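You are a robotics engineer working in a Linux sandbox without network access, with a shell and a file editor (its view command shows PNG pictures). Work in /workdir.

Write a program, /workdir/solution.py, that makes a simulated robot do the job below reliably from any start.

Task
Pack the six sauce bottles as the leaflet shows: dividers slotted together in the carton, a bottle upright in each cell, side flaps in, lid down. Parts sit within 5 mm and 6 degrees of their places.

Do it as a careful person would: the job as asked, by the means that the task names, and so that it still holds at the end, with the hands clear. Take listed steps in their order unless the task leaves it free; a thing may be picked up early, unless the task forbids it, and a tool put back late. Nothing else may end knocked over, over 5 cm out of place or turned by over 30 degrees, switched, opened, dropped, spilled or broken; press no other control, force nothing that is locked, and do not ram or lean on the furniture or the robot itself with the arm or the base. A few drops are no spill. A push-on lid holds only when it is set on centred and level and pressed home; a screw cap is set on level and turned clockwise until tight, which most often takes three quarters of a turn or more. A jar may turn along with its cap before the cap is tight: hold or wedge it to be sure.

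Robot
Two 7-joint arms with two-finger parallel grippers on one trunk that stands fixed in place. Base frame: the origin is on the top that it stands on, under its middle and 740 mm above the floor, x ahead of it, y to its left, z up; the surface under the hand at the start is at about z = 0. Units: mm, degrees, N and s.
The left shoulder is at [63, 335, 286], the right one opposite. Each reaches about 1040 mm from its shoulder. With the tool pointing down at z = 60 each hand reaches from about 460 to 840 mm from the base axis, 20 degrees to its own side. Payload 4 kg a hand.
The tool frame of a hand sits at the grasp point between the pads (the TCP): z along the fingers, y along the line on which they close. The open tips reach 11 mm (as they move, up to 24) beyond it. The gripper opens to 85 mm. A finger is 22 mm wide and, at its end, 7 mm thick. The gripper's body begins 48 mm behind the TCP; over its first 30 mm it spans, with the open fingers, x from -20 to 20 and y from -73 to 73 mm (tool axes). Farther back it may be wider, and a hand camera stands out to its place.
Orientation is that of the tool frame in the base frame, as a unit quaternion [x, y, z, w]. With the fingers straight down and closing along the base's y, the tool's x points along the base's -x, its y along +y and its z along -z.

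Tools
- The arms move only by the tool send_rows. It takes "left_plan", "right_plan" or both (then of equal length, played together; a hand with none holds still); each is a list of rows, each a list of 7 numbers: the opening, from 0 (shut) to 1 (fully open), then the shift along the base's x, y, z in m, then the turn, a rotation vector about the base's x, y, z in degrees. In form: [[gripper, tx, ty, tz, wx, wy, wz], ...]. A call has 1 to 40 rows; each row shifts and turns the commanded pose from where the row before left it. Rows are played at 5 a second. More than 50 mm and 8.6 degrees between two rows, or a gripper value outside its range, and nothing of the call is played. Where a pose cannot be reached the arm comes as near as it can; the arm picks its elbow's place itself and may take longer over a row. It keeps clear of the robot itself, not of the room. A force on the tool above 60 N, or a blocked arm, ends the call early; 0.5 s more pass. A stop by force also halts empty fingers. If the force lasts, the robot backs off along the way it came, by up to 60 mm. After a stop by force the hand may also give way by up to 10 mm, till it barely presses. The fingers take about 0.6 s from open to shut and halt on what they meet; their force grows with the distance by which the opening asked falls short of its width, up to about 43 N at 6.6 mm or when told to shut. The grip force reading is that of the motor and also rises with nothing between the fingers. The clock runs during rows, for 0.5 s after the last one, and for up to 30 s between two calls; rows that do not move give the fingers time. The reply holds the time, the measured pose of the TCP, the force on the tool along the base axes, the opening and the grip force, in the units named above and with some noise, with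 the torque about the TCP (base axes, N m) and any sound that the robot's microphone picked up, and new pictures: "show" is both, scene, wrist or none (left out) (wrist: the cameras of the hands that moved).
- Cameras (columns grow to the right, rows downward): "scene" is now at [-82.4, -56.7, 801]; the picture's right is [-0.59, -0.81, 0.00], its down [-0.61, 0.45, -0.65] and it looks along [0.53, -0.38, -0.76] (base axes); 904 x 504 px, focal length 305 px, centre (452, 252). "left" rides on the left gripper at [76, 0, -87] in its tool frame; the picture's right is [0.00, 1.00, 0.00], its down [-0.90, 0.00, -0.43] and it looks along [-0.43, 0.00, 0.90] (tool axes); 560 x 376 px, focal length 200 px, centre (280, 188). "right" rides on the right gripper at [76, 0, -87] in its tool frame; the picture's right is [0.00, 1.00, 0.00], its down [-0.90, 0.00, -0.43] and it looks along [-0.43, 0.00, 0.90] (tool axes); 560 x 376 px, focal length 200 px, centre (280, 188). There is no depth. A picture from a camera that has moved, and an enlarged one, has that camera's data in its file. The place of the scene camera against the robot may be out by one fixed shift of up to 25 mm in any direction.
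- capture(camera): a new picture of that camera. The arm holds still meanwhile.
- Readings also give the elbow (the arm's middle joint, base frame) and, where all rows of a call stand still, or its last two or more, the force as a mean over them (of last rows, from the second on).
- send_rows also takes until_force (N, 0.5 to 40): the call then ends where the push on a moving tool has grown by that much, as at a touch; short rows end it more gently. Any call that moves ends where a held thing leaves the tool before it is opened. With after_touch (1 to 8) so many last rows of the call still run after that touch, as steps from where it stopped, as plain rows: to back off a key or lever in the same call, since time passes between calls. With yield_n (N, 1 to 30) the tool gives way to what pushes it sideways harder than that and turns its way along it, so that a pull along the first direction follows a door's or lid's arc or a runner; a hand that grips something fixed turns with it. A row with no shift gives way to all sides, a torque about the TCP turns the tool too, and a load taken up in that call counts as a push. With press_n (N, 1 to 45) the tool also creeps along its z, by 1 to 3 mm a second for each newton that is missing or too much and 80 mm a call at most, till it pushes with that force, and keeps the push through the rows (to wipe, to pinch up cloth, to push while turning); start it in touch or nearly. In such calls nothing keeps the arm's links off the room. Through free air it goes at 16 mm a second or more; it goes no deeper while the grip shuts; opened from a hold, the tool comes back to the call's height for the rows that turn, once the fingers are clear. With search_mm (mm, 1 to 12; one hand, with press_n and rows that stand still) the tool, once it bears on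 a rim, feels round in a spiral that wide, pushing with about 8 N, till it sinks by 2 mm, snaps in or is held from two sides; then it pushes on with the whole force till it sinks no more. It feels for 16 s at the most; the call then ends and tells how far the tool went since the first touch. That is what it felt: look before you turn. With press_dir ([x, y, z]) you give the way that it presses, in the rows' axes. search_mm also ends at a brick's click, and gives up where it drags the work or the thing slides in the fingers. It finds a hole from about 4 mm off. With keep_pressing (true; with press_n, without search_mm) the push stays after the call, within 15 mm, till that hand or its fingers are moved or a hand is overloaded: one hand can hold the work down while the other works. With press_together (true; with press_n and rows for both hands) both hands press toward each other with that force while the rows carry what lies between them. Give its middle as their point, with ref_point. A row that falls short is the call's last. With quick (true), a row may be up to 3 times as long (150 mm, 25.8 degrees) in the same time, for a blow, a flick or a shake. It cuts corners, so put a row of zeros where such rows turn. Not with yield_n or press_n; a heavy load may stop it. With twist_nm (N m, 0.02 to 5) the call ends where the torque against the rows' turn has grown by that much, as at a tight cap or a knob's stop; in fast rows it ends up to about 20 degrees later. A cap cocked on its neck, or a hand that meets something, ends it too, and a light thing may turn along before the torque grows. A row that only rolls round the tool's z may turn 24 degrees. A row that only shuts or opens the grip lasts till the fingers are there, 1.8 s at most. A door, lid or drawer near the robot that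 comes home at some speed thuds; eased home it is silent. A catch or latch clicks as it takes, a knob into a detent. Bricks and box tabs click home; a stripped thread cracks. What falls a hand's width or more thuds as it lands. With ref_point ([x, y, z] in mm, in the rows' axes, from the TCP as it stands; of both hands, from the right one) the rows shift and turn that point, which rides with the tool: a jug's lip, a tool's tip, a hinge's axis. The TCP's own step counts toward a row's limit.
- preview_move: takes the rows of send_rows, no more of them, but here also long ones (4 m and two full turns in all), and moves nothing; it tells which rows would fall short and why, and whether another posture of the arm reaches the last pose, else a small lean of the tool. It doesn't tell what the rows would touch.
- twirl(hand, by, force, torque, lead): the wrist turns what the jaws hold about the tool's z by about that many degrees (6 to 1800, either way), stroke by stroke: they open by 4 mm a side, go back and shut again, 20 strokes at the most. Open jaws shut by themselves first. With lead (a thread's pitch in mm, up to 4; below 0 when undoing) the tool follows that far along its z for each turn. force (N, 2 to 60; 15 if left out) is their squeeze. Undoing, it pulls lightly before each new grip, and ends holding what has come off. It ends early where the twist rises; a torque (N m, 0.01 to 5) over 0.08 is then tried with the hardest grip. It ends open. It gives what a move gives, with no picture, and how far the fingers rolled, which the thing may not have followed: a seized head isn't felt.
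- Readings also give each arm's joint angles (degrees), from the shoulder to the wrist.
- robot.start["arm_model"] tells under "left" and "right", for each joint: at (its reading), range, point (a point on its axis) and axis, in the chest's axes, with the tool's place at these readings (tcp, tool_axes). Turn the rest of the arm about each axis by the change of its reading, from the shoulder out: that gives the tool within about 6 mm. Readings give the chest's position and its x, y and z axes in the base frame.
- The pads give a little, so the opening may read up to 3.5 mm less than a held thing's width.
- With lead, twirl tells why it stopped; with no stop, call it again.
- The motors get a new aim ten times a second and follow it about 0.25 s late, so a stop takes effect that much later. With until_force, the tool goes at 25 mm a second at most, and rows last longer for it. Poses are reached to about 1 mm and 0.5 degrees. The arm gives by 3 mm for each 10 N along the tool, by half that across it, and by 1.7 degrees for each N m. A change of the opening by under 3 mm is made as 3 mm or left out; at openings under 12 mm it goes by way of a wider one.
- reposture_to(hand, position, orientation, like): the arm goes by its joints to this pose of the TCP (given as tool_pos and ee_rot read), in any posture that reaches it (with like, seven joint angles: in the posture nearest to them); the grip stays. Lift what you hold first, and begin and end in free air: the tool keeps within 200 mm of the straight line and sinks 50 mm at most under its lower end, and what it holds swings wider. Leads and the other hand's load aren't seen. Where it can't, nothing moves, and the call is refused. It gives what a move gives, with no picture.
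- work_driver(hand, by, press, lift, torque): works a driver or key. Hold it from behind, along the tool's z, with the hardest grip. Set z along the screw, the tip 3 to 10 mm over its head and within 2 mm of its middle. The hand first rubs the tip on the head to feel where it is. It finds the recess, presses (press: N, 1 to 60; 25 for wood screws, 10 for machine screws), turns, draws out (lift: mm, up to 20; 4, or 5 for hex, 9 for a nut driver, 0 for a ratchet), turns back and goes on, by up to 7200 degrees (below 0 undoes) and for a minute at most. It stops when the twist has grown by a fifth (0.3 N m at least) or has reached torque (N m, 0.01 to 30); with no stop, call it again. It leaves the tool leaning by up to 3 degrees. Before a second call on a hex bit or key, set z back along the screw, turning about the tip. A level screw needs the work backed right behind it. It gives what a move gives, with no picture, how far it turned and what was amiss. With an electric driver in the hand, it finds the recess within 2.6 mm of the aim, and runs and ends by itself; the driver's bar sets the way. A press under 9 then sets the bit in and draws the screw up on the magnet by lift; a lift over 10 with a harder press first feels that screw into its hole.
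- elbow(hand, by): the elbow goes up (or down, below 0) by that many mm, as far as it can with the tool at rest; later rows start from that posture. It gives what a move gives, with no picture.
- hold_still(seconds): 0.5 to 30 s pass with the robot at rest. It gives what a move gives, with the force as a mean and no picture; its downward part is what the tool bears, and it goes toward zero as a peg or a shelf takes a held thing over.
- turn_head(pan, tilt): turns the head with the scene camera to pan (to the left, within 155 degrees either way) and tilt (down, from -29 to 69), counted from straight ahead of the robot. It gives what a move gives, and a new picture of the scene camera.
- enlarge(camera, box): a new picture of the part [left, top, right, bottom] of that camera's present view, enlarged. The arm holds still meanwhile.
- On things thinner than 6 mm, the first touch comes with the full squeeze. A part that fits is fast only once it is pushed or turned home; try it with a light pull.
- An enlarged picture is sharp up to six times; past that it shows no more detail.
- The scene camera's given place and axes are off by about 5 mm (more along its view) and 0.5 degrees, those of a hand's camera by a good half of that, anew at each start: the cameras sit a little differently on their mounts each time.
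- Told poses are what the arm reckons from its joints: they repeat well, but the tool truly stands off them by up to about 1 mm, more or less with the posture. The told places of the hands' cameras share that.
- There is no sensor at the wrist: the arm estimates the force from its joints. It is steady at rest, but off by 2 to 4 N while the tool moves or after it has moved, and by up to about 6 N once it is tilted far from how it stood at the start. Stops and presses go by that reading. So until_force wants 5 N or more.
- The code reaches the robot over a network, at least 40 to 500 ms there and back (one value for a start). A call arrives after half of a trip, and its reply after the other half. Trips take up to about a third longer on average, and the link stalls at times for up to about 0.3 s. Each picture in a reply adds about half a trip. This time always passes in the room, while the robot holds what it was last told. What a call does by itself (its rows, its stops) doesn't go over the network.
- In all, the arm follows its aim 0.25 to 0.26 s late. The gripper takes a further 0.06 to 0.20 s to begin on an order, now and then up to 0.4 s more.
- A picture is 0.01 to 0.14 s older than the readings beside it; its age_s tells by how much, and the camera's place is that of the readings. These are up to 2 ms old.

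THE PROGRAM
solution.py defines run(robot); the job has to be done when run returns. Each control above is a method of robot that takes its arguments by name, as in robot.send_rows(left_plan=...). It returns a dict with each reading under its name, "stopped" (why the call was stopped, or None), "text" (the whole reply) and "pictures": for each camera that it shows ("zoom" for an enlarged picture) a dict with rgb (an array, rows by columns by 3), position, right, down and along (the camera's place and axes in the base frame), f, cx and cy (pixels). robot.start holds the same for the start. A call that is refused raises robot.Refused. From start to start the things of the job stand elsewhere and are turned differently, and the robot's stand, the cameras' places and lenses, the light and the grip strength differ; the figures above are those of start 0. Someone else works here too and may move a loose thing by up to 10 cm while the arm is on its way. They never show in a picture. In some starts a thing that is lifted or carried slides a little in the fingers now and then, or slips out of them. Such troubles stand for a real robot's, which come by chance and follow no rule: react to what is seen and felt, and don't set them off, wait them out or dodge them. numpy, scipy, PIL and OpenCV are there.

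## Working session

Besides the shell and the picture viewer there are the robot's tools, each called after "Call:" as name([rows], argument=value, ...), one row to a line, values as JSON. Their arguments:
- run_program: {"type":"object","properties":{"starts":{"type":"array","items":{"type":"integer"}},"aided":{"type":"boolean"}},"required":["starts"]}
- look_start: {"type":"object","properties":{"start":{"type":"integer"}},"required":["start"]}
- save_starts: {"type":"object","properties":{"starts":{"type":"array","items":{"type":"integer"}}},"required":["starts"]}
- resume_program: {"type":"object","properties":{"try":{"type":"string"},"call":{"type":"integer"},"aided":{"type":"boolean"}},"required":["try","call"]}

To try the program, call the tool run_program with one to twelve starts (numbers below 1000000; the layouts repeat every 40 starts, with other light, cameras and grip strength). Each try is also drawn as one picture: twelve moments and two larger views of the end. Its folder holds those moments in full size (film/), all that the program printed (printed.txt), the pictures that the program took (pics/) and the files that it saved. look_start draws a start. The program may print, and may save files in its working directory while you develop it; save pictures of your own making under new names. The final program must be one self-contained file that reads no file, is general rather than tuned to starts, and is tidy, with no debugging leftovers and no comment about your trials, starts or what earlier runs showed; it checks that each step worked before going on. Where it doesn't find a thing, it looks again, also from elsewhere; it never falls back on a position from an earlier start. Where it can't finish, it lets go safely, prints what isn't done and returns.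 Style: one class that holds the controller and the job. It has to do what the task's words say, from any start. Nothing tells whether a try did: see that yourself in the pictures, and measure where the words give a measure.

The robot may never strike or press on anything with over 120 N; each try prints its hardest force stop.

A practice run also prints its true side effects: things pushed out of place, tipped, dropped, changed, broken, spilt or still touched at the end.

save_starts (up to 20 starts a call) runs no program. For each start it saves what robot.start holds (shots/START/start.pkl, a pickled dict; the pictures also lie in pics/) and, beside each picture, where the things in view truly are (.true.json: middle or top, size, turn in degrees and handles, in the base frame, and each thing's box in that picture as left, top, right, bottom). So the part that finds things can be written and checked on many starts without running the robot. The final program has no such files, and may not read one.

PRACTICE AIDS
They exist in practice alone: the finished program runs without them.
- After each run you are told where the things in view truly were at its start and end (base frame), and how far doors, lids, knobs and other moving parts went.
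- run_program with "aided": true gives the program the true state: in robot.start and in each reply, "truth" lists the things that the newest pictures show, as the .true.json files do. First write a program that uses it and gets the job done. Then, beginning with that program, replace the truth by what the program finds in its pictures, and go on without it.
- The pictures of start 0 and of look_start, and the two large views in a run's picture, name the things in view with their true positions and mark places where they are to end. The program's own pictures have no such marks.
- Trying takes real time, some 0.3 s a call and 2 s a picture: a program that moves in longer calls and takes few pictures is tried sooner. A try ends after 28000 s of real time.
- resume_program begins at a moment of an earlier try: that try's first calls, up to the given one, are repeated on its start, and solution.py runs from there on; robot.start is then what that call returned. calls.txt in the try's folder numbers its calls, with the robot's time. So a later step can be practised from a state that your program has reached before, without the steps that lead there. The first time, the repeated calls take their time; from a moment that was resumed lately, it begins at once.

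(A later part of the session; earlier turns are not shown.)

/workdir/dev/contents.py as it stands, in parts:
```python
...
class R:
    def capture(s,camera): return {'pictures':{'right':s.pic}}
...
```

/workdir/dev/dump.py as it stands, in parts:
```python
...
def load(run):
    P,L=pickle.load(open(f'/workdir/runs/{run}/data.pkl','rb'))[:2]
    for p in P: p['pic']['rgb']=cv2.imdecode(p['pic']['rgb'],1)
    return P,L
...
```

```bash
cd /workdir; sed -n 830,1235p dev/p3.py
```

```text
    def grip(self, foot, way, boxes, width):
        """Follows the way to a part, grips it and checks the grip; failing that, goes back."""
        self.move(*way[:2], speed=60)
        arrived = self.feel(way[2]) <= 4
        opening = self.opening
        if arrived:
            self.move(opening=0, rest=4)
        if not 0.6 * width < self.width() < width + 2:
            self.move(opening=opening, rest=3)
            self.move(way[1], way[0], speed=60)
            raise RuntimeError("the fingers missed a part" if arrived else "the fingers met something above a part")
        grasp = np.linalg.inv(foot) @ self.tool()
        grasp = self.frame(grasp[0, 3], 0, grasp[2, 3]) @ DOWN @ self.frame(ry=self.tilt(grasp))
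        self.load = SimpleNamespace(grasp=grasp, boxes=boxes, width=width, way=way[:2], pick=self.tool())

    def take(self, foot, way, boxes, width):
        self.grip(foot, way, boxes, width)
        self.move(way[1], way[0], speed=60)

    def release(self, opening):
        self.load = None
        self.play(opening=opening, rest=4)

    def put_back(self):
        """Sets the held part down where it was taken."""
        load = self.load
        self.travel(load.way[0])
        self.move(self.above(load.way[0], 40))
        self.move(*load.way, speed=60)
        self.feel(load.pick, beyond=2)
        self.release(load.width + 14)
        self.move(*load.way[::-1], speed=60)

    def set_down(self):
        """Sets the held bottle down on a free spot of the table."""
        for _ in range(3):
            foot = self.plan_stand(self.load.grasp, self.load.width, self.fenced()).foot
            self.travel(foot @ self.load.grasp)
            if not self.see_slip(self.look()):
                break
        self.move(self.above(foot @ self.load.grasp, 25), speed=120, rest=1)
        self.feel(foot @ self.load.grasp, beyond=6, speed=15)
        self.release(self.load.width + 14)
        if foot[2, 2] > 0.9:
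            self.bottles.append(foot[:2, 3])
        else:
            self.fallen.append(foot)
        self.move(self.above(self.tool(), 70), speed=60)

    def at_seat(self, seat, height=0, *nudge):
        """The tool's pose that holds the load this high above a seat in the carton."""
        return self.standing(self.carton) @ seat @ self.frame(z=height) @ self.frame(*nudge) @ self.load.grasp

    def hover(self, plan):
        """Brings the load over its seat, looking at the carton on the way. Gives the last view."""
        if plan.merit < -5:
            self.put_back()
            raise RuntimeError("the hand has no room to set the part in")
        self.travel(self.at_seat(plan.seat))
        self.see_carton()
        self.move(self.at_seat(plan.seat, 160), rest=2)
        return self.see_carton()

    def lower(self, seat, nudges):
        """Feels the load down to its seat. Where it catches, lifts it a little and tries it nudged aside."""
        height = self.feel(self.at_seat(seat), beyond=4)
        for nudge in nudges:
            if height > SEATED:
                self.move(self.above(self.tool(), 4), self.at_seat(seat, height + 5, *nudge), speed=25)
                height = self.feel(self.at_seat(seat, 0, *nudge), beyond=4, force=10)
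        return height <= SEATED

    # ------------------------------------------------------------------ the job

    def pick_divider(self):
        index = self.seated
        plan = self.plan_divider(index)
        if plan.merit < -8:
            raise RuntimeError("the hand has no room at the next divider")
        over = self.divider_stand(self.rest, index) @ plan.turn @ plan.grasp
        views = []
        for side in (-120, 120):
            if self.raised(over @ self.frame(y=side))[2, 3] > CRUISE + TIP:
                self.travel(over @ self.frame(y=side), opening=20)
                views.append(self.look())
        self.travel(self.frame(*plan.aside) @ over, opening=20)
        self.see_rest(views + [self.look()])
        self.move(self.frame(*plan.aside, 75) @ self.divider_stand(self.rest, index) @ plan.turn @ plan.grasp, rest=2)
        self.see_rest(views + [self.look()])
        foot = self.divider_stand(self.rest, index) @ plan.turn
        self.take(foot, self.way_down(foot @ plan.grasp, plan.aside), self.divider_boxes(np.eye(4), index), 3)

    def enter_divider(self, seat):
        """Dips the divider askew into the carton's mouth and turns it straight, so that its ends miss the rim.

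        A divider that has swung in the fingers shoves the carton along as it turns; the grasp is corrected by that.
        """
        skew = (0, 0, 0, 36 if self.seated else 30)
        self.move(self.at_seat(seat, 150, *skew), self.at_seat(seat, 135, *skew), speed=60)
        if self.feel(self.at_seat(seat, 102, *skew), self.at_seat(seat, 96)) > 4:
            return False
        before = self.standing(self.carton) @ seat
        self.see_carton()
        shoved = (np.linalg.inv(before) @ self.standing(self.carton) @ seat)[0, 3]
        self.load.grasp = self.pivoted(self.load.grasp, -np.degrees(shoved / 72))
        self.move(self.at_seat(seat, 96), speed=25)
        return True

    def pack_divider(self):
        if not self.load:
            self.pick_divider()
        nudges = [(1, 0), (-1, 0), (0, 0), (2, 1), (-2, -1), (0, 0), (1, -2), (-1, 2), (0, 0)]
        for _ in range(3):
            plan = self.plan_divider_seat(self.seated, self.load.grasp, self.obstacles())
            self.hover(plan)
            if self.enter_divider(plan.seat) and self.lower(plan.seat, nudges):
                break
        else:
            self.put_back()
            raise RuntimeError("a divider does not go down to the carton's floor")
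        if not self.seated and (shift := self.roomier_shift()).any():
            self.play(self.above(self.tool(), 2), self.frame(*shift, 2) @ self.tool(), speed=30)
            self.carton[:2] += (self.tool() - self.at_seat(plan.seat))[:2, 3]
        self.release(14)
        self.seated += 1
        self.rest[3] = 0
        self.rise()

    def straighten(self, index):
        """Pinches a short divider that stands askew and turns it back. Tells whether the hand had room for that."""
        seat = self.frame(*DIVIDERS[index].seat)
        skewed = seat @ self.frame(rz=self.skews[index])
        cloud = self.obstacles(lowest=88)
        grasps = [self.frame(rz=flip) @ self.pivoted(self.frame(offset, 0, 99) @ DOWN, tilt)
                  for tilt in (0, -8, 8, -16, 16, -24, 24) for offset in (-39, 39, -30, 30) for flip in (0, 180)]
        merits = [min(self.best([self.standing(self.carton) @ skewed], grasp, 12, cloud)[0], 4) for grasp in grasps]
        if max(merits) < -2:
            return False
        grasp = grasps[np.argmax(merits)]
        self.travel(self.standing(self.carton) @ skewed @ grasp, opening=12)
        self.see_carton()
        pinch, straight = self.standing(self.carton) @ [skewed, seat] @ grasp
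        self.move(self.above(pinch, 45), rest=1)
        if self.feel(pinch) < 5:
            self.move(opening=0, rest=4)
            self.play(straight, speed=8, rest=3)
            self.release(9)
        self.move(self.above(self.tool(), 45), speed=40)
        return True

    def straighten_dividers(self):
        for _ in range(4):
            self.see_contents()
            if not sum(self.straighten(index) for index, skew in self.skews.items() if abs(skew) > 2):
                break

    def rescue(self):
        """Takes up the fallen bottle that lies highest and sets it down where it can be gripped anew."""
        self.fallen.sort(key=lambda foot: foot[2, 3])
        foot = self.fallen.pop()
        views = self.circle(self.apply(foot, [0, 0, 50])[:2], (-135, -45, 45, 135))
        foot, likeness = self.bottle_near(self.apply(foot, [0, 0, CAP]), views)
        self.confirm(likeness, 1.2, "a fallen bottle")
        plan = self.plan_rescue(foot)
        if plan.merit < -8:
            raise RuntimeError("the hand cannot get at a fallen bottle")
        self.travel(plan.way[0], opening=plan.width + 14)
        self.move(self.above(plan.way[0], 30), speed=120)
        self.take(plan.foot, plan.way, self.bottle_boxes(np.eye(4)), plan.width)
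        self.set_down()

    def pick_bottle(self):
        for _ in range(4):
            if any(foot[2, 3] > 55 or not self.bottles for foot in self.fallen):
                self.rescue()
        if not self.skews:
            self.straighten_dividers()
        plans = []
        for spot in sorted(self.bottles, key=lambda spot: np.linalg.norm(spot - self.shoulder[:2])):
            plans.append(self.plan_bottle(spot))
            if plans[-1].merit > 1:
                break
        if not plans:
            raise RuntimeError("a bottle is nowhere to be seen")
        plan = max(plans, key=lambda plan: plan.merit)
        if plan.merit < -5:
            raise RuntimeError("the hand cannot get at a bottle")
        self.travel(self.frame(*plan.spot + plan.aside) @ plan.turn @ plan.grasp, opening=46)
        spot = self.see_cap(plan.spot, needed=self.setbacks < 2)
        self.move(self.frame(*spot + plan.aside, 50) @ plan.turn @ plan.grasp, rest=2)
        spot = self.see_cap(spot, needed=self.setbacks < 2)
        self.bottles = [other for other in self.bottles if other is not plan.spot]
        foot = self.frame(*spot) @ plan.turn
        self.take(foot, self.way_down(foot @ plan.grasp, plan.aside), self.bottle_boxes(np.eye(4)), CAP_WIDTH)

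    def leave_bottle(self, plan):
        self.release(34)
        self.rise()
        self.see_cap((self.standing(self.carton) @ plan.seat)[:2, 3])
        self.filled.append(plan.cell)

    def pack_bottle(self):
        if not self.load:
            self.pick_bottle()
        for attempt in range(4):
            plan = self.plan_cell(self.load.grasp, self.obstacles())
            if not self.see_slip(self.hover(plan)):
                self.move(self.at_seat(plan.seat, 135), speed=60)
                if self.lower(plan.seat, [(4, 0), (-4, 0), (0, 4), (0, -4)] if attempt else []):
                    self.leave_bottle(plan)
                    return
                self.skews = {}
        self.set_down()
        raise RuntimeError("a bottle does not go down into its cell")

    def reseat(self, cell):
        """Moves a packed bottle to the middle of its cell. Out of a narrowed cell it is taken and packed anew."""
        self.filled.remove(cell)
        offset = self.offsets.pop(cell)
        cloud = self.obstacles()
        if self.setbacks % 2:  # rather brush a side flap, which gives way, than land on the rim again
            lengthwise = (cloud[:, :2] - self.carton[:2]) @ self.standing(self.carton)[:2, 0]
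            cloud = np.concatenate([cloud[np.abs(lengthwise) < 89], self.surroundings()])
        grasp = self.cap_grasp(
            max(CAP_TILTS, key=lambda tilt: self.plan_cell(self.cap_grasp(tilt), cloud).merit - abs(tilt) / 20))
        plan = self.plan_cell(grasp, cloud)
        self.travel(self.standing(self.carton) @ plan.seat @ grasp, opening=34)
        self.see_carton()
        foot, halfway = (self.standing(self.carton) @ self.frame(*shift) @ plan.seat
                         for shift in (offset, np.clip(offset / 2, -1.5, 1.5)))
        self.move(self.above(halfway @ grasp, 60))
        self.grip(foot, self.way_down(halfway @ grasp, (0, 0)), self.bottle_boxes(np.eye(4)), CAP_WIDTH)
        self.move(self.at_seat(plan.seat, 4), speed=15, rest=2)
        if cell in self.narrowed():
            self.move(self.at_seat(plan.seat, 120), speed=50)
            self.set_down()
            self.skews = {}
            self.pack_bottle()
        else:
            self.lower(plan.seat, [])
            self.leave_bottle(plan)

    def centre_bottles(self):
        while self.free_cells():
            self.pack_bottle()
        self.see_contents()
        for _ in range(4):
            if self.astray():
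                self.reseat(self.astray()[0])
                self.see_contents()

    def pinch_lid(self):
        self.move(opening=0, rest=5)
        if not 1.5 < self.width() < 6:
            self.release(50)
            raise RuntimeError("the fingers missed the lid")

    def work_crease(self):
        """Swings the open lid to and fro between the fingers, since a fresh crease would not let it stay down."""
        cloud = self.surroundings()

        def astride(angles, heading, swing, lean, offset):
            attitude = self.frame(rz=self.carton[2], rx=lean) @ self.frame(ry=swing) @ self.frame(z=8, rz=heading)
            return [self.frame(*self.apply(self.lid_frame(self.carton, angle), [offset, 0, 100])) @ attitude @ DOWN
                    for angle in angles]

        def rate(choice):
            path = astride([self.carton[3], *SWING], *choice)
            return self.merit([self.above(path[0], 60), *path], 50, cloud) - np.abs(choice[1:]) @ (0.1, 0.2, 0.03)

        choice = max(itertools.product((0, 180), (0, -15, 15, -30, 30), (0, -10, 10), (0, -45, 45)), key=rate)
        self.travel(*astride([self.carton[3]], *choice), opening=50)
        self.see_carton()
        self.move(*astride(np.linspace(self.carton[3], 115, 3), *choice), speed=50)
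        for angles in [SWING[:1]] + [SWING, SWING[::-1]] * 16:
            self.move(*astride(angles, *choice), opening=34, rest=3)
        self.move(*astride([115, 90 - choice[2]], *choice), speed=80, rest=1)
        self.pinch_lid()
        self.move(*astride([105, 120], *choice), opening=34, speed=40, rest=1)
        self.move(self.above(self.tool(), 50), speed=50)
        self.worked = True
        self.see_hinges(self.circle(self.carton[:2], [-45, 45]))

    def fold_flap(self, side):
        """Sweeps a side flap inward with the shut fingers and holds it flat while the crease sets."""
        hinge = self.apply(self.standing(self.carton), [side * 70, 0, 0]) - self.shoulder
        radial = np.degrees(np.arctan2(hinge[1], hinge[0])) - self.carton[2]
        cloud = self.obstacles()
        plans = []
        for lean, heading in itertools.product((0, 8, 16, 24, 32), range(0, 360, 90)):
            attitude = self.frame(rz=radial, ry=lean) @ self.frame(rz=heading - radial) @ DOWN
            corner = np.abs(attitude[2, :2]) @ (11, 7)
            path = [self.frame(side * x, -10, z + corner) @ attitude @ self.frame(z=-TIP)
                    for x, z in ((142, 175), (142, 127), (125, 127), (102, 137), (85, 137), (68, 131), (62, 114))]
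            merit = self.merit(self.standing(self.carton) @ path, 0, cloud[cloud[:, 2] > 158])
            plans.append((merit - lean / 8 - heading % 180 / 90, path))
        path = max(plans, key=lambda plan: plan[0])[1]
        self.travel(self.standing(self.carton) @ path[0], opening=0)
        self.see_carton()
        path = self.standing(self.carton) @ path
        self.move(path[0])
        self.move(*path[1:-1], speed=50)
        if self.feel(path[-1], force=10) > 6:
            raise RuntimeError("a side flap does not fold flat")
        self.reading = self.robot.hold_still(seconds=8)
        self.move(self.above(self.tool(), 20), speed=20)
        self.carton[4 + (side > 0)] = 36
        self.see_hinges(self.circle(self.carton[:2], [0]))

    def lid_poses(self, heading, swing, lean, offset):
        """The tool's poses by the lid's angle: pinching its edge, and pushing on its back with the open fingers."""
        def pinching(angle):
            return (self.lid_frame(self.carton, angle) @ self.frame(offset, 0, 104, ry=swing)
                    @ self.frame(rz=heading) @ DOWN)

        def pushing(angle):
            attitude = self.frame(rz=self.carton[2], rx=-lean * (1 - angle / 60)) @ self.frame(ry=swing)
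            touch = self.apply(self.lid_frame(self.carton, angle), [offset, 1.5, 100])
            return self.frame(*touch) @ attitude @ self.frame(-11 * np.sign(swing), -20, 21, heading) @ DOWN

        return pinching, pushing

    def close_lid(self):
        """Eases the lid over the sprung-back flaps by its edge, then presses it flat while the crease sets."""
        cloud = self.surroundings()

        def astride(pinching):
            return self.frame(*(pinching(self.carton[3]) - pinching(90))[:3, 3]) @ pinching(90)

        def rate(choice):
            pinching, pushing = self.lid_poses(*choice)
            path = [self.above(astride(pinching), 60), astride(pinching), pinching(90), pinching(66),
                    pushing(55), pushing(30), pushing(0)]
            return self.merit(path, 40, cloud) - np.abs(choice[1:]) @ (0.1, 0.05, 0.03)

        choices = itertools.product((0, 180), (0, -15, 15, -30, 30), (0, 20), (0, -45, 45))
        pinching, pushing = self.lid_poses(*max(choices, key=rate))
        self.travel(astride(pinching), opening=50)
        self.see_carton()
        if self.carton[3] > 55:
            self.move(astride(pinching), pinching(90), speed=50)
            self.pinch_lid()
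            thickness = self.width()
            angle, deadline = 90, self.reading["t"] + 300
            while angle > 66 and self.reading["t"] < deadline:
                step = int(self.width() < thickness + 1.5)  # wait while the flaps' resistance pries the fingers open
                self.play(pinching(angle - step), start=pinching(angle), rest=1 if step else 10)
                angle -= step
            self.play(self.frame(*self.lid_frame(self.carton, angle)[:3, 1] * -5) @ pinching(angle), opening=14, rest=2)
            self.play(pushing(55), opening=40, speed=50)
        self.move(*[pushing(angle) for angle in range(55, 0, -10)], opening=40, speed=50)
        self.feel(pushing(-4), force=10, speed=5)
        self.reading = self.robot.hold_still(seconds=10)
        flat = (self.tool() - pushing(0))[2, 3] < 6
        self.move(*[pushing(angle) for angle in (10, 20, 30, 40)], speed=12)
        self.carton[3:] = 5, 1, 1
        if not flat:
            raise RuntimeError("the lid does not go flat")
        self.see_hinges(self.circle(self.carton[:2], [-45, 45]))

    def achieve(self, done, step, *arguments):
        """Repeats a step until it has worked; after each setback the hand rises and looks at everything anew."""
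        for self.setbacks in range(7):
            try:
                if self.setbacks:
                    self.survey()
                if not done():
                    step(*arguments)
                if done():
                    return True
            except (RuntimeError, self.robot.Refused) as trouble:
                print(f"Setback: {trouble}")
        return False

    def withdraw(self):
        try:
            if self.load:
                self.put_back()
            self.travel(self.station(-20))
        except (RuntimeError, self.robot.Refused) as trouble:
            print(f"The hand could not withdraw: {trouble}")

    def run(self):
        steps = [("parking the left arm", lambda: self.reading["left_tool_pos"][1] > self.left_shoulder[1] + 250,
                  self.park_left),
                 ("finding the parts", lambda: self.rest is not None, self.survey)]
        steps += [(f"divider {count}", lambda count=count: self.seated >= count, self.pack_divider)
                  for count in range(1, len(DIVIDERS) + 1)]
        steps += [(f"bottle {count}", lambda count=count: len(self.filled) >= count, self.pack_bottle)
                  for count in range(1, len(CELLS) + 1)]
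        steps += [("centring the bottles", lambda: not self.astray(), self.centre_bottles),
                  ("working the lid's crease", lambda: self.worked, self.work_crease),
                  ("first side flap", lambda: self.carton[4] < 70, self.fold_flap, -1),
                  ("second side flap", lambda: self.carton[5] < 70, self.fold_flap, 1),
                  ("lid", lambda: self.carton[3] < 4, self.close_lid)]
        while steps and self.achieve(*steps[0][1:]):
            steps.pop(0)
        self.withdraw()
        if steps:
            print("Not done: " + ", ".join(step[0] for step in steps))
        else:
            print("The bottles are packed, the side flaps are in and the lid is down.")


def run(robot):
    BottlePacker(robot).run()
```

```bash
cd /workdir; cat dev/mkres2.py; echo ------; cat dev/mkres.py; echo ------; cat dev/aid3.py; echo -----; sed -n 60,112p runs/046_start437/calls.txt | cut -c1-250; cat runs/046_start437/printed.txt
```

```text
import sys,pickle
model=pickle.load(open('/workdir/shots/0/start.pkl','rb'))['arm_model']
src=open('/workdir/dev/p3.py').read()+open('/workdir/dev/aid3.py').read().replace("    a=Logged(robot)\n","    robot.start.setdefault('arm_model',%r)\n    a=Logged(robot)\n"%model)
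src+="\ndef RESUME(a):\n    %s\n"%sys.argv[1]
open('/workdir/solution.py','w').write(src)
------
import sys,pickle,base64
run,call=sys.argv[1],int(sys.argv[2])
P,L=pickle.load(open(f'/workdir/runs/{run}/data.pkl','rb'))
st=[p for p in P if p['call']>call][0]['state']
st.setdefault('stands',max((p['state']['bottles'] for p in P[:14]),key=len)); st['setbacks']=0
model=pickle.load(open('/workdir/shots/0/start.pkl','rb'))['arm_model']
src=open('/workdir/dev/p3.py').read()+open('/workdir/dev/aid3.py').read().replace("    a=Logged(robot)\n","    robot.start.setdefault('arm_model',%r)\n    a=Logged(robot)\n"%model)
src+="\ndef RESUME(a):\n    import base64; a.__dict__.update(pickle.loads(base64.b64decode(%r)))\n    %s\n"%(base64.b64encode(pickle.dumps(st)),sys.argv[3] if len(sys.argv)>3 else 'a.survey()')
open('/workdir/solution.py','w').write(src); print(st['seated'],st['filled'],bool(st['load']))
------


import pickle, time, traceback
np.set_printoptions(precision=1,suppress=True,linewidth=200)
class Spy:
    def __init__(s,robot,o): s.r=robot; s.o=o; s.start=robot.start; s.Refused=robot.Refused; s.n=0
    def __getattr__(s,name):
        def call(**k):
            try: r=getattr(s.r,name)(**k)
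            except s.Refused as e: s.n+=1; s.o.log.append((name,k,{})); s.o.note('!! REFUSED',name,str(e)[:150],k.get('position'),np.round(k.get('like',0))); raise
            s.n+=1; s.o.seen(name,k,r); return r
        return call
class Logged(BottlePacker):
    """Runs the unaided controller; the truth, where given, is only written to the log."""
    def __init__(s,robot):
        s.T={}; s.log=[]; s.pics=[]; s.t0=time.time(); s.lines=[]; s.states={}
        BottlePacker.__init__(s,Spy(robot,s)); s.seen('start',{},robot.start)
    def seen(s,name,k,r):
        new={}
        for t in r.get('truth',[]): new.setdefault(t['name'],[]).append(t)
        s.T.update(new)
        s.log.append((name,k,{a:b for a,b in r.items() if a not in('pictures','arm_model')}))
        if name=='capture':
            p=dict(list(r['pictures'].values())[0]); p['rgb']=cv2.imencode('.png',p['rgb'])[1]
            s.pics.append(dict(kind='/'.join(f.name for f in traceback.extract_stack()[-5:-3]),pic=p,T=dict(s.T),call=s.robot.n,state=s.state(),reading={a:b for a,b in s.reading.items() if a.startswith('right')}))
        if r.get('stopped') and 'until_force' not in k or r.get('heard') or 'out of reach' in r.get('text',''):
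            s.note('!!',name,(r.get('stopped') or '')[:70],r.get('heard'),'REACH' if 'out of reach' in r['text'] else '',r.get('right_tool_pos'),r.get('right_joint angles'))
    def state(s):
        d={k:getattr(s,k) for k in 'opening mount carton rest bottles fallen stands seated filled setbacks offsets skews worked'.split()}
        d['load']=s.load and SimpleNamespace(**{k:v for k,v in vars(s.load).items() if k!='gripped'})
        return pickle.loads(pickle.dumps(d))
    def note(s,*a): s.lines.append(' '.join(map(str,(s.robot.n,'p%d'%(len(s.pics)-1),s.reading['t'],*a))))
    def cerr(s):
        try:
            t=s.T['bottle carton'][0]; e=s.carton-[*t['centre'][:2],t['yaw']]+[0] if 0 else s.carton-[*t['centre'][:2],t['yaw'],*[s.T['bottle carton '+k][0]['now'] for k in('lid','first side flap','second side flap')]]
            e[2]=(e[2]+90)%180-90; return e
        except KeyError: return np.zeros(6)
    def part(s):
        p=s.tool()[:3,3]-[0,0,50]; c=[t for k in('long divider','short divider','sauce bottle') for t in s.T.get(k,[])]
        return min(c,key=lambda t:np.linalg.norm(t['centre']-p)) if c else None
    def herr(s):
        t=s.part()
        if not t or not s.load: return ''
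        f=s.tool()@np.linalg.inv(s.load.grasp); return 'inhand',s.apply(np.linalg.inv(f),t['centre'])-[0,0,52 if s.load.width>9 else 42],'tilt',t['tilt']
    def search(s,*a):
        t=time.process_time(); r=super().search(*a); s.note('search',r[0],'%.2f'%r[1],'cpu %.0f'%(time.process_time()-t)); return r
    def survey(s):
        try: super().survey()
        finally: s.note('SURVEY cerr',s.cerr()[:3],'bottles',np.round(s.bottles).astype(int).tolist(),len(s.filled),'FALLEN' if s.fallen else '',[(f[:3,3].round().tolist(),f[:3,2].round(2).tolist()) for f in s.fallen])
    def confirm(s,q,*a): s.q=q; (q<a[0]+.05) and s.note('low support',a[1],'%.2f'%q); super().confirm(q,*a)
    def see_carton(s):
        old=s.carton; v=super().see_carton(); e=s.cerr()
        if np.abs(e[:3]).max()>1.6 or np.abs(e[3:]).max()>12 or np.abs(old-s.carton)[:3].max()>3: s.note('see_carton change',s.carton-old,'err',e,'%.2f'%s.q)
        return v
    def see_hinges(s,v): super().see_hinges(v); len(s.filled)==6 and s.note('hinges',s.carton,'err',s.cerr())
    def grip(s,foot,way,b,w):
        s.note('TAKE',foot[:2,3],'w',w,'room %.0f'%s.room(way,w+18,s.obstacles()),'tilt %.0f'%s.tilt(np.linalg.inv(foot)@way[2])); super().grip(foot,way,b,w)
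    def see_slip(s,v):
        g=s.load.grasp; r=super().see_slip(v)
        if g is not s.load.grasp: s.note('SLIP seen %.0f'%(s.tilt(s.load.grasp)-s.tilt(g)),'%.0f'%(s.load.grasp-g)[2,3],*s.herr())
        return r
    def plan_rescue(s,f):
        t=time.process_time(); p=super().plan_rescue(f); c=s.apply(f,[0,0,52])
        s.note('RESCUE',c,f[:3,2]*10,'like %.2f'%s.q,'err',min([t['centre']-c for t in s.T.get('sauce bottle',[])],key=np.linalg.norm,default=''),'merit %.1f rank %.1f'%(p.merit,p.rank),'toolz',p.way[0][:3,2]*10,'cpu %.0f'%(time.process_time()-t)); return p
    def release(s,o):
        if s.load and s.load.width>9 and o!=34: s.note('set down',s.tool()[:3,3],s.tool()[:3,2]*10,*s.herr())
        super().release(o)
    def hover(s,plan): v=super().hover(plan); s.note('hover %.1f'%plan.merit,*s.herr()); return v
    def feel(s,*a,**k):
        h=super().feel(*a,**k)
        if h>3: s.note('feel %.1f'%h,(s.tool()-a[-1])[:2,3]@a[-1][:2,:2],*s.herr())
        return h
    def see_contents(s):
        super().see_contents(); c=s.T.get('bottle carton'); o=[]
        for cell in s.filled:
            tr=min([np.subtract(t['centre'],c[0]['centre'])[:2]@s.standing(s.carton)[:2,:2]-cell for t in s.T['sauce bottle']],key=np.linalg.norm) if c else 0
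            o.append('%.1f(%.1f)'%(np.linalg.norm(s.offsets[cell]),np.linalg.norm(tr)))
        s.note('OFFSETS',*o,list(s.skews.values()),sorted((t['yaw']-c[0]['yaw']+45)%90-45 for t in s.T['short divider']) if c else '')
    def straighten(s,i): r=super().straighten(i); s.note('STRAIGHTEN',i,s.skews[i],r); return r
    def put_back(s): s.note('PUT BACK'); super().put_back()
    def roomier_shift(s): t=time.process_time(); r=super().roomier_shift(); r.any() and s.note('shift',r,'cpu %.0f'%(time.process_time()-t)); return r
    def achieve(s,done,step,*a):
        def logged(*a):
            try: step(*a)
            except RuntimeError as e: s.note('TROUBLE',e); raise
        return super().achieve(done,logged,*a)
def run(robot):
    a=Logged(robot)
    if 'RESUME' in globals(): RESUME(a)
    try: a.run()
    finally: a.note('END rt %.0f cpu %.0f'%(time.time()-a.t0,time.process_time())); pickle.dump((a.pics,a.log),open('data.pkl','wb')); open('log.txt','w').write('\n'.join(a.lines)+'\n')
-----
60 207.4 s send_rows
61 207.8 s capture
62 210.2 s reposture_to
63 211.7 s send_rows
64 212.1 s capture
65 214.6 s send_rows
66 215.0 s capture
67 217.4 s send_rows
68 219.5 s send_rows
69 221.6 s send_rows
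70 223.3 s send_rows
71 225.7 s send_rows
72 233.0 s send_rows
73 234.5 s send_rows
74 234.9 s capture
75 236.9 s send_rows
76 237.4 s capture
77 240.0 s send_rows
78 243.3 s send_rows
79 243.8 s capture
80 245.2 s send_rows
81 249.7 s send_rows
82 251.0 s send_rows
83 252.6 s send_rows
84 253.9 s send_rows
85 255.5 s send_rows
86 256.8 s send_rows
87 258.5 s send_rows
88 259.8 s send_rows
89 261.4 s send_rows
90 262.8 s send_rows
91 264.4 s send_rows
92 265.7 s send_rows
93 267.3 s send_rows
94 268.6 s send_rows
95 270.3 s send_rows
96 271.6 s send_rows
97 273.2 s send_rows
98 274.6 s send_rows
99 276.2 s send_rows
100 278.7 s send_rows
101 279.8 s send_rows
102 281.3 s send_rows
103 281.7 s capture
104 283.7 s send_rows
105 284.1 s capture
106 286.7 s send_rows
107 290.0 s send_rows
108 290.4 s capture
109 291.8 s send_rows
110 296.2 s send_rows
111 297.6 s send_rows
112 299.1 s send_rows
Setback: a divider does not go down to the carton's floor
Setback: the fingers missed a part
Setback: the next divider is nowhere to be seen
Setback: the next divider is nowhere to be seen
Setback: the fingers missed a part
Setback: the fingers missed a part
Setback: the fingers missed a part
Not done: divider 2, divider 3, bottle 1, bottle 2, bottle 3, bottle 4, bottle 5, bottle 6, centring the bottles, working the lid's crease, first side flap, second side flap, lid
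```

```bash
cd /workdir; cat > dev/diag.py <<'EOF'
import numpy as np, pickle
from scipy.spatial.transform import Rotation
np.set_printoptions(precision=1,suppress=True,linewidth=200)
def show(r):
    T=r['truth']; c=[t for t in T if t['name']=='bottle carton'][0]
    R=Rotation.from_euler('z',c['yaw'],degrees=True).as_matrix(); o=np.array([*c['centre'][:2],0])
    print('carton',c['centre'],c['yaw'],c.get('tilt'))
    for t in T:
        if 'divider' in t['name'] and 'rest' not in t['name']: print(t['name'],(t['centre']-o)@R,'yaw %.1f'%((t['yaw']-c['yaw']+45)%90-45),{k:v for k,v in t.items() if k not in('name','centre','box')})
    Q=R.T@Rotation.from_quat(r['right_ee_rot']).as_matrix()
    print('tool',(r['right_tool_pos']-o)@R,'x',Q[:,0]*100,'z',Q[:,2]*100,'F',np.array(r['right_wrist_force'])@R,r['right_width'],r['right_gripper_force'])
def run(robot):
    print(robot.start['text'][:600])
    r=robot.capture(camera='right'); show(r)
    pickle.dump(r,open('cap.pkl','wb'))
EOF
cp dev/diag.py solution.py; ls runs/046_start437/pics | head -80 | tr '\n' ' '
```

```text
000_left.json 000_left.png 000_right.json 000_right.png 000_scene.json 000_scene.png 007_right.json 007_right.png 011_right.json 011_right.png 014_right.json 014_right.png 018_right.json 018_right.png 022_right.json 022_right.png 025_right.json 025_right.png 029_right.json 029_right.png 033_right.json 033_right.png 037_right.json 037_right.png 041_right.json 041_right.png 044_right.json 044_right.png 047_right.json 047_right.png 057_right.json 057_right.png 059_right.json 059_right.png 063_right.json 063_right.png 073_right.json 073_right.png 076_right.json 076_right.png 080_right.json 080_right.png 082_right.json 082_right.png 091_right.json 091_right.png 094_right.json 094_right.png 097_right.json 097_right.png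 124_right.json 124_right.png 126_right.json 126_right.png 129_right.json 129_right.png 155_right.json 155_right.png 158_right.json 158_right.png 161_right.json 161_right.png 196_right.json 196_right.png 199_right.json 199_right.png 203_right.json 203_right.png 206_right.json 206_right.png 209_right.json 209_right.png 212_right.json 212_right.png 216_right.json 216_right.png 219_right.json 219_right.png 222_right.json 222_right.png 
```

Call:
resume_program(try="046_start437", call=81, aided=true)

```text
start 437: the program crashed; ended at 250 s after 1 calls; force stops 0; side effects: divider is still touched; picture: runs/048_start437/film.png
truly, at the start (base frame, mm): bottle carton middle [348.0, -581.0, 57.0], turned -178.0 degrees; long divider middle [374.0, -786.0, 50.0], turned -159.0 degrees; short divider middle [358.0, -744.0, 50.0], turned -159.0 degrees; short divider middle [343.0, -702.0, 50.0], turned -159.0 degrees; sauce bottle middle [500.0, -535.0, 52.0], turned -93.0 degrees; sauce bottle middle [300.0, -330.0, 52.0], turned 56.0 degrees; sauce bottle middle [154.0, -237.0, 52.0], turned 54.0 degrees; sauce bottle middle [194.0, -71.0, 52.0], turned -69.0 degrees; sauce bottle middle [462.0, -388.0, 52.0], turned -74.0 degrees; sauce bottle middle [365.0, -145.0, 52.0], turned -55.0 degrees; bottle carton second side flap middle [250.0, -584.0, 132.0], turned to 118.0 degrees (shut 0.0, open 170.0); bottle carton lid middle [350.0, -661.0, 169.0], turned to 112.0 degrees (shut 0.0, open 170.0); leaflet middle [74.0, -638.0, 133.0], turned 97.0 degrees; bottle carton first side flap middle [445.0, -578.0, 132.0], turned to 118.0 degrees (shut 0.0, open 170.0); divider rest middle [358.0, -744.0, 12.0], turned 111.0 degrees; orange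 t-shirt middle [290.0, 136.0, 28.0], its own corners (two of the hem, then the upper outer ends) [[353.0, 118.0, 2.0], [324.0, 205.0, 2.0], [294.0, 232.0, 1.0], [334.0, 54.0, 1.0]], the middle of its top edge [190.0, 157.0, 2.0], 20% lying open
truly, at the end (base frame, mm): bottle carton middle [366.0, -549.0, 57.0], turned -178.0 degrees; long divider middle [365.0, -548.0, 45.0], turned -178.0 degrees; short divider middle [394.0, -547.0, 45.0], turned 92.0 degrees; short divider middle [343.0, -702.0, 50.0], turned -159.0 degrees; sauce bottle middle [500.0, -535.0, 52.0], turned -93.0 degrees; sauce bottle middle [300.0, -330.0, 52.0], turned 56.0 degrees; sauce bottle middle [154.0, -237.0, 52.0], turned 54.0 degrees; sauce bottle middle [194.0, -71.0, 52.0], turned -69.0 degrees; sauce bottle middle [462.0, -388.0, 52.0], turned -74.0 degrees; sauce bottle middle [365.0, -145.0, 52.0], turned -55.0 degrees; bottle carton first side flap middle [463.0, -545.0, 132.0], turned to 118.0 degrees (shut 0.0, open 170.0); bottle carton lid middle [369.0, -629.0, 169.0], turned to 112.3 degrees (shut 0.0, open 170.0); bottle carton second side flap middle [269.0, -553.0, 132.0], turned to 118.0 degrees (shut 0.0, open 170.0); divider rest middle [359.0, -745.0, 12.0], turned 111.0 degrees; leaflet middle [74.0, -638.0, 133.0], turned 97.0 degrees
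truly, parts that move: bottle carton second side flap turns from 0 (shut) to 170 (open) degrees: 118 at the start, 118 to 118 on the way, 118 at the end; bottle carton lid turns from 0 (shut) to 170 (open) degrees: 112 at the start, 112 to 112.3 on the way, 112.3 at the end; bottle carton first side flap turns from 0 (shut) to 170 (open) degrees: 118 at the start, 118 to 118 on the way, 118 at the end
t: 249.7
left_tool_pos: [277.7, 641.5, 499.8]
left_ee_rot: [0.887, 0.463, 0.002, 0.001]
left_wrist_force: [0.8, -2.4, 0.0]
left_moment: [0.5, 0.3, -0.1]
left_width: 85.3
left_gripper_force: 0.0
left_joint angles: [-55.4, 11.7, 0.1, 57.5, -0.2, 110.6, 0.3]
left_elbow: [104.0, 402.9, 698.0]
right_tool_pos: [394.6, -528.8, 107.2]
right_ee_rot: [0.694, 0.72, -0.002, 0.001]
right_wrist_force: [0.3, 1.7, 2.5]
right_moment: [-0.02, 0.08, 0.08]
right_width: 2.7
right_gripper_force: 30.1
right_joint angles: [-60.1, 34.2, -42.1, 112.9, 32.4, 45.1, 91.4]
right_elbow: [169.9, -534.9, 635.8]
right joints a
carton [366.0, -549.0, 57.0] -178.0 0
long divider [ 1. -1. 45.] yaw 0.0 {'size': [169.0, 3.0, 84.0], 'yaw': -178.0, 'tilt': 0, 'foot_top_z': [3.0, 87.0]}
short divider [-28.1  -1.   45. ] yaw 0.0 {'size': [111.0, 3.0, 84.0], 'yaw': 92.0, 'tilt': 1, 'foot_top_z': [3.0, 87.0]}
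Traceback (most recent call last):
  File "solution.py", line 14, in run
    r=robot.capture(camera='right'); show(r)
                                     ~~~~^^^
  File "solution.py", line 10, in show
    Q=R.T@Rotation.from_quat(r['right_ee_rot']).as_matrix()
                             ~^^^^^^^^^^^^^^^^
KeyError: 'right_ee_rot'
```

Call:
resume_program(try="046_start462", call=112, aided=true)

```text
start 462: the program crashed; ended at 275 s after 1 calls; force stops 0; side effects: divider is still touched; picture: runs/049_start462/film.png
truly, at the start (base frame, mm): bottle carton middle [424.0, -504.0, 57.0], turned -149.0 degrees; long divider middle [343.0, -738.0, 50.0], turned 157.0 degrees; short divider middle [361.0, -697.0, 50.0], turned 157.0 degrees; short divider middle [378.0, -655.0, 50.0], turned 157.0 degrees; sauce bottle middle [380.0, -314.0, 52.0], turned 77.0 degrees; sauce bottle middle [483.0, -82.0, 52.0], turned -92.0 degrees; sauce bottle middle [493.0, -277.0, 52.0], turned -111.0 degrees; sauce bottle middle [416.0, -202.0, 52.0], turned -88.0 degrees; sauce bottle middle [260.0, -233.0, 52.0], turned -110.0 degrees; sauce bottle middle [175.0, -62.0, 52.0], turned -34.0 degrees; bottle carton second side flap middle [341.0, -554.0, 132.0], turned to 118.0 degrees (shut 0.0, open 170.0); bottle carton lid middle [465.0, -572.0, 169.0], turned to 112.0 degrees (shut 0.0, open 170.0); bottle carton first side flap middle [508.0, -453.0, 132.0], turned to 118.0 degrees (shut 0.0, open 170.0); divider rest middle [361.0, -697.0, 12.0], turned 67.0 degrees; leaflet middle [89.0, -683.0, 133.0], turned 73.0 degrees
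truly, at the end (base frame, mm): bottle carton middle [432.0, -481.0, 57.0], turned -151.0 degrees; long divider middle [432.0, -480.0, 45.0], turned -151.0 degrees; short divider middle [457.0, -466.0, 45.0], turned -61.0 degrees; short divider middle [407.0, -493.0, 122.0], turned -61.0 degrees; sauce bottle middle [380.0, -314.0, 52.0], turned 77.0 degrees; sauce bottle middle [483.0, -82.0, 52.0], turned -92.0 degrees; sauce bottle middle [493.0, -277.0, 52.0], turned -111.0 degrees; sauce bottle middle [416.0, -202.0, 52.0], turned -88.0 degrees; sauce bottle middle [260.0, -233.0, 52.0], turned -110.0 degrees; sauce bottle middle [175.0, -62.0, 52.0], turned -34.0 degrees; bottle carton second side flap middle [347.0, -528.0, 132.0], turned to 118.0 degrees (shut 0.0, open 170.0); bottle carton lid middle [471.0, -551.0, 169.0], turned to 112.2 degrees (shut 0.0, open 170.0); bottle carton first side flap middle [518.0, -434.0, 132.0], turned to 118.0 degrees (shut 0.0, open 170.0); divider rest middle [361.0, -697.0, 12.0], turned 67.0 degrees; leaflet middle [89.0, -683.0, 133.0], turned 73.0 degrees
truly, parts that move: bottle carton second side flap turns from 0 (shut) to 170 (open) degrees: 118 at the start, 118 to 118 on the way, 118 at the end; bottle carton lid turns from 0 (shut) to 170 (open) degrees: 112 at the start, 112 to 112.2 on the way, 112.2 at the end; bottle carton first side flap turns from 0 (shut) to 170 (open) degrees: 118 at the start, 118 to 118 on the way, 118 at the end
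t: 274.8
left_tool_pos: [277.7, 641.4, 499.5]
left_ee_rot: [0.887, 0.463, 0.0, 0.0]
left_wrist_force: [0.0, 0.2, 1.5]
left_moment: [0.13, -0.03, 0.04]
left_width: 85.1
left_gripper_force: 0.0
left_joint angles: [-54.5, 11.8, 1.0, 57.5, -0.3, 110.8, 0.4]
left_elbow: [105.0, 403.0, 698.1]
right_tool_pos: [397.2, -475.3, 180.4]
right_ee_rot: [0.498, 0.851, -0.082, 0.147]
right_wrist_force: [1.3, 1.9, -1.8]
right_moment: [-0.18, 0.1, -0.11]
right_width: 2.9
right_gripper_force: 36.3
right_joint angles: [-34.8, 12.0, -27.0, 125.5, 35.7, 36.4, 100.4]
right_elbow: [126.0, -383.0, 698.0]
right joints 
carton [432.0, -481.0, 57.0] -151.0 0
long divider [-0.5 -0.9 45. ] yaw 0.0 {'size': [169.0, 3.0, 84.0], 'yaw': -151.0, 'tilt': 0, 'foot_top_z': [3.0, 87.0]}
short divider [-29.1  -1.   45. ] yaw 0.0 {'size': [111.0, 3.0, 84.0], 'yaw': -61.0, 'tilt': 0, 'foot_top_z': [3.0, 87.0]}
short divider [ 27.7  -1.6 122. ] yaw 0.0 {'size': [111.0, 3.0, 84.0], 'yaw': -61.0, 'tilt': 3, 'foot_top_z': [77.0, 167.0]}
Traceback (most recent call last):
  File "solution.py", line 14, in run
    r=robot.capture(camera='right'); show(r)
                                     ~~~~^^^
  File "solution.py", line 10, in show
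    Q=R.T@Rotation.from_quat(r['right_ee_rot']).as_matrix()
                             ~^^^^^^^^^^^^^^^^
KeyError: 'right_ee_rot'
```

```bash
cd /workdir; cat > dev/diag.py <<'EOF'
import numpy as np, pickle
from scipy.spatial.transform import Rotation
np.set_printoptions(precision=1,suppress=True,linewidth=200)
def show(r,T):
    c=[t for t in T if t['name']=='bottle carton'][0]
    R=Rotation.from_euler('z',c['yaw'],degrees=True).as_matrix(); o=np.array([*c['centre'][:2],0])
    print('carton',c['centre'],c['yaw'],c.get('tilt'))
    for t in T:
        if 'divider' in t['name'] and 'rest' not in t['name']: print(t['name'],(t['centre']-o)@R,'yaw %.1f'%((t['yaw']-c['yaw']+45)%90-45),t['tilt'],t['foot_top_z'])
    Q=R.T@Rotation.from_quat(r['right_ee_rot']).as_matrix()
    print('tool',(r['right_tool_pos']-o)@R,'x',Q[:,0]*100,'z',Q[:,2]*100,'F',np.array(r['right_wrist_force'])@R,'M',100*np.array(r['right_moment'])@R,r['right_width'],r['right_gripper_force'])
def run(robot):
    r=robot.capture(camera='right'); show(robot.start,r['truth'])
EOF
cp dev/diag.py solution.py; sed -n 94,172p runs/046_start462/calls.txt | tr '\n' ';'; python3 - <<'EOF'
import json,glob
for f in sorted(glob.glob('/workdir/runs/046_start462/pics/*_right.json'))[22:42]:
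    d=json.load(open(f)); print(f[-14:], {k:d[k] for k in d if k in('position','along','t')})
EOF
```

```text
94 246.3 s send_rows;95 246.5 s capture;96 248.6 s send_rows;97 248.7 s capture;98 251.2 s send_rows;99 253.1 s send_rows;100 254.9 s send_rows;101 257.0 s send_rows;102 259.0 s send_rows;103 263.3 s send_rows;104 264.5 s send_rows;105 264.8 s capture;106 266.4 s send_rows;107 266.6 s capture;108 269.2 s send_rows;109 272.3 s send_rows;110 272.4 s capture;111 273.7 s send_rows;112 274.8 s send_rows;113 275.9 s send_rows;114 277.2 s send_rows;115 278.3 s send_rows;116 279.5 s send_rows;117 280.6 s send_rows;118 281.8 s send_rows;119 282.9 s send_rows;120 284.2 s send_rows;121 285.2 s send_rows;122 286.6 s send_rows;123 287.6 s send_rows;124 289.0 s send_rows;125 290.0 s send_rows;126 291.2 s send_rows;127 292.2 s send_rows;128 293.7 s send_rows;129 294.8 s send_rows;130 296.3 s send_rows;131 298.1 s send_rows;132 299.0 s send_rows;133 300.2 s send_rows;134 300.4 s capture;135 302.0 s send_rows;136 302.2 s capture;137 306.0 s send_rows;138 309.1 s send_rows;139 309.2 s capture;140 310.3 s send_rows;141 311.4 s send_rows;142 312.4 s send_rows;143 313.7 s send_rows;144 314.8 s send_rows;145 316.1 s send_rows;146 317.1 s send_rows;147 318.4 s send_rows;148 319.4 s send_rows;149 320.7 s send_rows;150 321.7 s send_rows;151 323.0 s send_rows;152 324.1 s send_rows;153 325.4 s send_rows;154 326.5 s send_rows;155 327.8 s send_rows;156 328.8 s send_rows;157 330.0 s send_rows;158 331.1 s send_rows;159 332.7 s send_rows;160 334.6 s send_rows;161 335.5 s send_rows;162 336.7 s send_rows;163 336.9 s capture;164 338.7 s send_rows;165 338.9 s capture;166 341.3 s send_rows;167 344.4 s send_rows;168 344.5 s capture;169 345.6 s send_rows;170 346.6 s send_rows;171 347.7 s send_rows;172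 348.9 s send_rows;096_right.json {'position': [409.7, -390.4, 336.9], 'along': [0.2147, -0.3579, -0.9088]}
099_right.json {'position': [409.9, -389.7, 272.9], 'along': [0.2135, -0.3642, -0.9065]}
108_right.json {'position': [536.1, -591.4, 367.3], 'along': [-0.6134, 0.2587, -0.7462]}
111_right.json {'position': [444.1, -812.3, 367.7], 'along': [-0.6118, 0.2581, -0.7477]}
114_right.json {'position': [458.2, -735.3, 366.8], 'along': [-0.6115, 0.258, -0.748]}
116_right.json {'position': [458.7, -734.8, 229.5], 'along': [-0.6162, 0.2547, -0.7452]}
125_right.json {'position': [348.1, -397.0, 395.2], 'along': [0.3373, -0.5717, -0.7479]}
128_right.json {'position': [345.8, -396.4, 308.5], 'along': [0.3481, -0.5694, -0.7447]}
131_right.json {'position': [349.3, -396.0, 244.4], 'along': [0.3357, -0.5734, -0.7474]}
157_right.json {'position': [347.1, -386.7, 388.7], 'along': [0.3446, -0.619, -0.7057]}
159_right.json {'position': [337.1, -391.8, 302.9], 'along': [0.3443, -0.6115, -0.7124]}
162_right.json {'position': [337.0, -391.5, 238.5], 'along': [0.347, -0.6171, -0.7063]}
188_right.json {'position': [336.1, -388.8, 387.5], 'along': [0.3523, -0.6325, -0.6898]}
190_right.json {'position': [328.6, -391.9, 301.0], 'along': [0.3467, -0.6268, -0.6979]}
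193_right.json {'position': [328.4, -393.0, 236.7], 'along': [0.3499, -0.6277, -0.6954]}
228_right.json {'position': [51.0, 57.9, 586.6], 'along': [0.4252, -0.0778, -0.9017]}
231_right.json {'position': [228.0, 19.7, 587.4], 'along': [0.3403, -0.2575, -0.9044]}
234_right.json {'position': [368.3, -94.3, 587.3], 'along': [0.186, -0.3849, -0.904]}
237_right.json {'position': [441.7, -259.0, 587.1], 'along': [-0.0101, -0.4283, -0.9036]}
240_right.json {'position': [432.5, -440.5, 586.9], 'along': [-0.2078, -0.3765, -0.9028]}
```

Call:
resume_program(try="046_start462", call=106, aided=true)

```text
start 462: the program ran to its end; ended at 267 s after 1 calls; force stops 0; side effects: divider is still touched; picture: runs/050_start462/film.png
truly, at the start (base frame, mm): bottle carton middle [424.0, -504.0, 57.0], turned -149.0 degrees; long divider middle [343.0, -738.0, 50.0], turned 157.0 degrees; short divider middle [361.0, -697.0, 50.0], turned 157.0 degrees; short divider middle [378.0, -655.0, 50.0], turned 157.0 degrees; sauce bottle middle [380.0, -314.0, 52.0], turned 77.0 degrees; sauce bottle middle [483.0, -82.0, 52.0], turned -92.0 degrees; sauce bottle middle [493.0, -277.0, 52.0], turned -111.0 degrees; sauce bottle middle [416.0, -202.0, 52.0], turned -88.0 degrees; sauce bottle middle [260.0, -233.0, 52.0], turned -110.0 degrees; sauce bottle middle [175.0, -62.0, 52.0], turned -34.0 degrees; bottle carton second side flap middle [341.0, -554.0, 132.0], turned to 118.0 degrees (shut 0.0, open 170.0); bottle carton lid middle [465.0, -572.0, 169.0], turned to 112.0 degrees (shut 0.0, open 170.0); bottle carton first side flap middle [508.0, -453.0, 132.0], turned to 118.0 degrees (shut 0.0, open 170.0); divider rest middle [361.0, -697.0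, 12.0], turned 67.0 degrees; leaflet middle [89.0, -683.0, 133.0], turned 73.0 degrees
truly, at the end (base frame, mm): bottle carton middle [435.0, -484.0, 57.0], turned -149.0 degrees; long divider middle [434.0, -484.0, 45.0], turned -149.0 degrees; short divider middle [459.0, -469.0, 45.0], turned -59.0 degrees; short divider middle [406.0, -495.0, 187.0], turned -59.0 degrees; sauce bottle middle [380.0, -314.0, 52.0], turned 77.0 degrees; sauce bottle middle [483.0, -82.0, 52.0], turned -92.0 degrees; sauce bottle middle [493.0, -277.0, 52.0], turned -111.0 degrees; sauce bottle middle [416.0, -202.0, 52.0], turned -88.0 degrees; sauce bottle middle [260.0, -233.0, 52.0], turned -110.0 degrees; sauce bottle middle [175.0, -62.0, 52.0], turned -34.0 degrees; bottle carton lid middle [476.0, -553.0, 169.0], turned to 112.2 degrees (shut 0.0, open 170.0); bottle carton second side flap middle [351.0, -534.0, 132.0], turned to 118.0 degrees (shut 0.0, open 170.0); bottle carton first side flap middle [518.0, -435.0, 132.0], turned to 118.0 degrees (shut 0.0, open 170.0); divider rest middle [361.0, -697.0, 12.0], turned 67.0 degrees; leaflet middle [89.0, -683.0, 133.0], turned 73.0 degrees
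truly, parts that move: bottle carton second side flap turns from 0 (shut) to 170 (open) degrees: 118 at the start, 118 to 118 on the way, 118 at the end; bottle carton lid turns from 0 (shut) to 170 (open) degrees: 112 at the start, 112 to 112.2 on the way, 112.2 at the end; bottle carton first side flap turns from 0 (shut) to 170 (open) degrees: 118 at the start, 118 to 118 on the way, 118 at the end
carton [435.0, -484.0, 57.0] -149.0 0
long divider [ 0.9 -0.5 45. ] yaw 0.0 0 [3.0, 87.0]
short divider [-28.3  -0.5  45. ] yaw 0.0 0 [3.0, 87.0]
short divider [ 30.5  -5.5 187. ] yaw 0.0 0 [145.0, 229.0]
tool [ 30.9 -23.3 246.4] x [  0.2 -95.9 -28.3] z [ -0.6  28.3 -95.9] F [-1.8  0.7  0.6] M [  0.7 -26.1   9. ] 2.9 36.7
```

Call:
resume_program(try="046_start462", call=130, aided=true)

```text
start 462: the program ran to its end; ended at 297 s after 1 calls; force stops 0; side effects: divider is still touched; picture: runs/051_start462/film.png
truly, at the start (base frame, mm): bottle carton middle [424.0, -504.0, 57.0], turned -149.0 degrees; long divider middle [343.0, -738.0, 50.0], turned 157.0 degrees; short divider middle [361.0, -697.0, 50.0], turned 157.0 degrees; short divider middle [378.0, -655.0, 50.0], turned 157.0 degrees; sauce bottle middle [380.0, -314.0, 52.0], turned 77.0 degrees; sauce bottle middle [483.0, -82.0, 52.0], turned -92.0 degrees; sauce bottle middle [493.0, -277.0, 52.0], turned -111.0 degrees; sauce bottle middle [416.0, -202.0, 52.0], turned -88.0 degrees; sauce bottle middle [260.0, -233.0, 52.0], turned -110.0 degrees; sauce bottle middle [175.0, -62.0, 52.0], turned -34.0 degrees; bottle carton second side flap middle [341.0, -554.0, 132.0], turned to 118.0 degrees (shut 0.0, open 170.0); bottle carton lid middle [465.0,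 -572.0, 169.0], turned to 112.0 degrees (shut 0.0, open 170.0); bottle carton first side flap middle [508.0, -453.0, 132.0], turned to 118.0 degrees (shut 0.0, open 170.0); divider rest middle [361.0, -697.0, 12.0], turned 67.0 degrees; leaflet middle [89.0, -683.0, 133.0], turned 73.0 degrees
truly, at the end (base frame, mm): bottle carton middle [424.0, -484.0, 57.0], turned -151.0 degrees; long divider middle [424.0, -484.0, 45.0], turned -151.0 degrees; short divider middle [448.0, -469.0, 45.0], turned -61.0 degrees; short divider middle [407.0, -493.0, 111.0], turned -61.0 degrees; sauce bottle middle [380.0, -314.0, 52.0], turned 77.0 degrees; sauce bottle middle [483.0, -82.0, 52.0], turned -92.0 degrees; sauce bottle middle [493.0, -277.0, 52.0], turned -111.0 degrees; sauce bottle middle [416.0, -202.0, 52.0], turned -88.0 degrees; sauce bottle middle [260.0, -233.0, 52.0], turned -110.0 degrees; sauce bottle middle [175.0, -62.0, 52.0], turned -34.0 degrees; bottle carton second side flap middle [339.0, -532.0, 133.0], turned to 118.1 degrees (shut 0.0, open 170.0); bottle carton lid middle [463.0, -554.0, 169.0], turned to 112.4 degrees (shut 0.0, open 170.0); bottle carton first side flap middle [509.0, -436.0, 133.0], turned to 118.0 degrees (shut 0.0, open 170.0); divider rest middle [361.0, -697.0, 12.0], turned 67.0 degrees; leaflet middle [89.0, -683.0, 133.0], turned 73.0 degrees
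truly, parts that move: bottle carton second side flap turns from 0 (shut) to 170 (open) degrees: 118 at the start, 118 to 118.1 on the way, 118.1 at the end; bottle carton lid turns from 0 (shut) to 170 (open) degrees: 112 at the start, 112 to 112.4 on the way, 112.4 at the end; bottle carton first side flap turns from 0 (shut) to 170 (open) degrees: 118 at the start, 118 to 118 on the way, 118 at the end
carton [424.0, -484.0, 57.0] -151.0 0
long divider [ 0.  0. 45.] yaw 0.0 1 [3.0, 87.0]
short divider [-28.3  -1.5  45. ] yaw 0.0 0 [3.0, 87.0]
short divider [ 19.2  -0.4 111. ] yaw 0.0 3 [66.0, 155.0]
tool [ 18.5 -20.7 169.3] x [ -0.  -94.2 -33.5] z [ -0.3  33.5 -94.2] F [ 0.4 -0.8 -0.7] M [ 7.   6.4 11. ] 2.9 36.3
```

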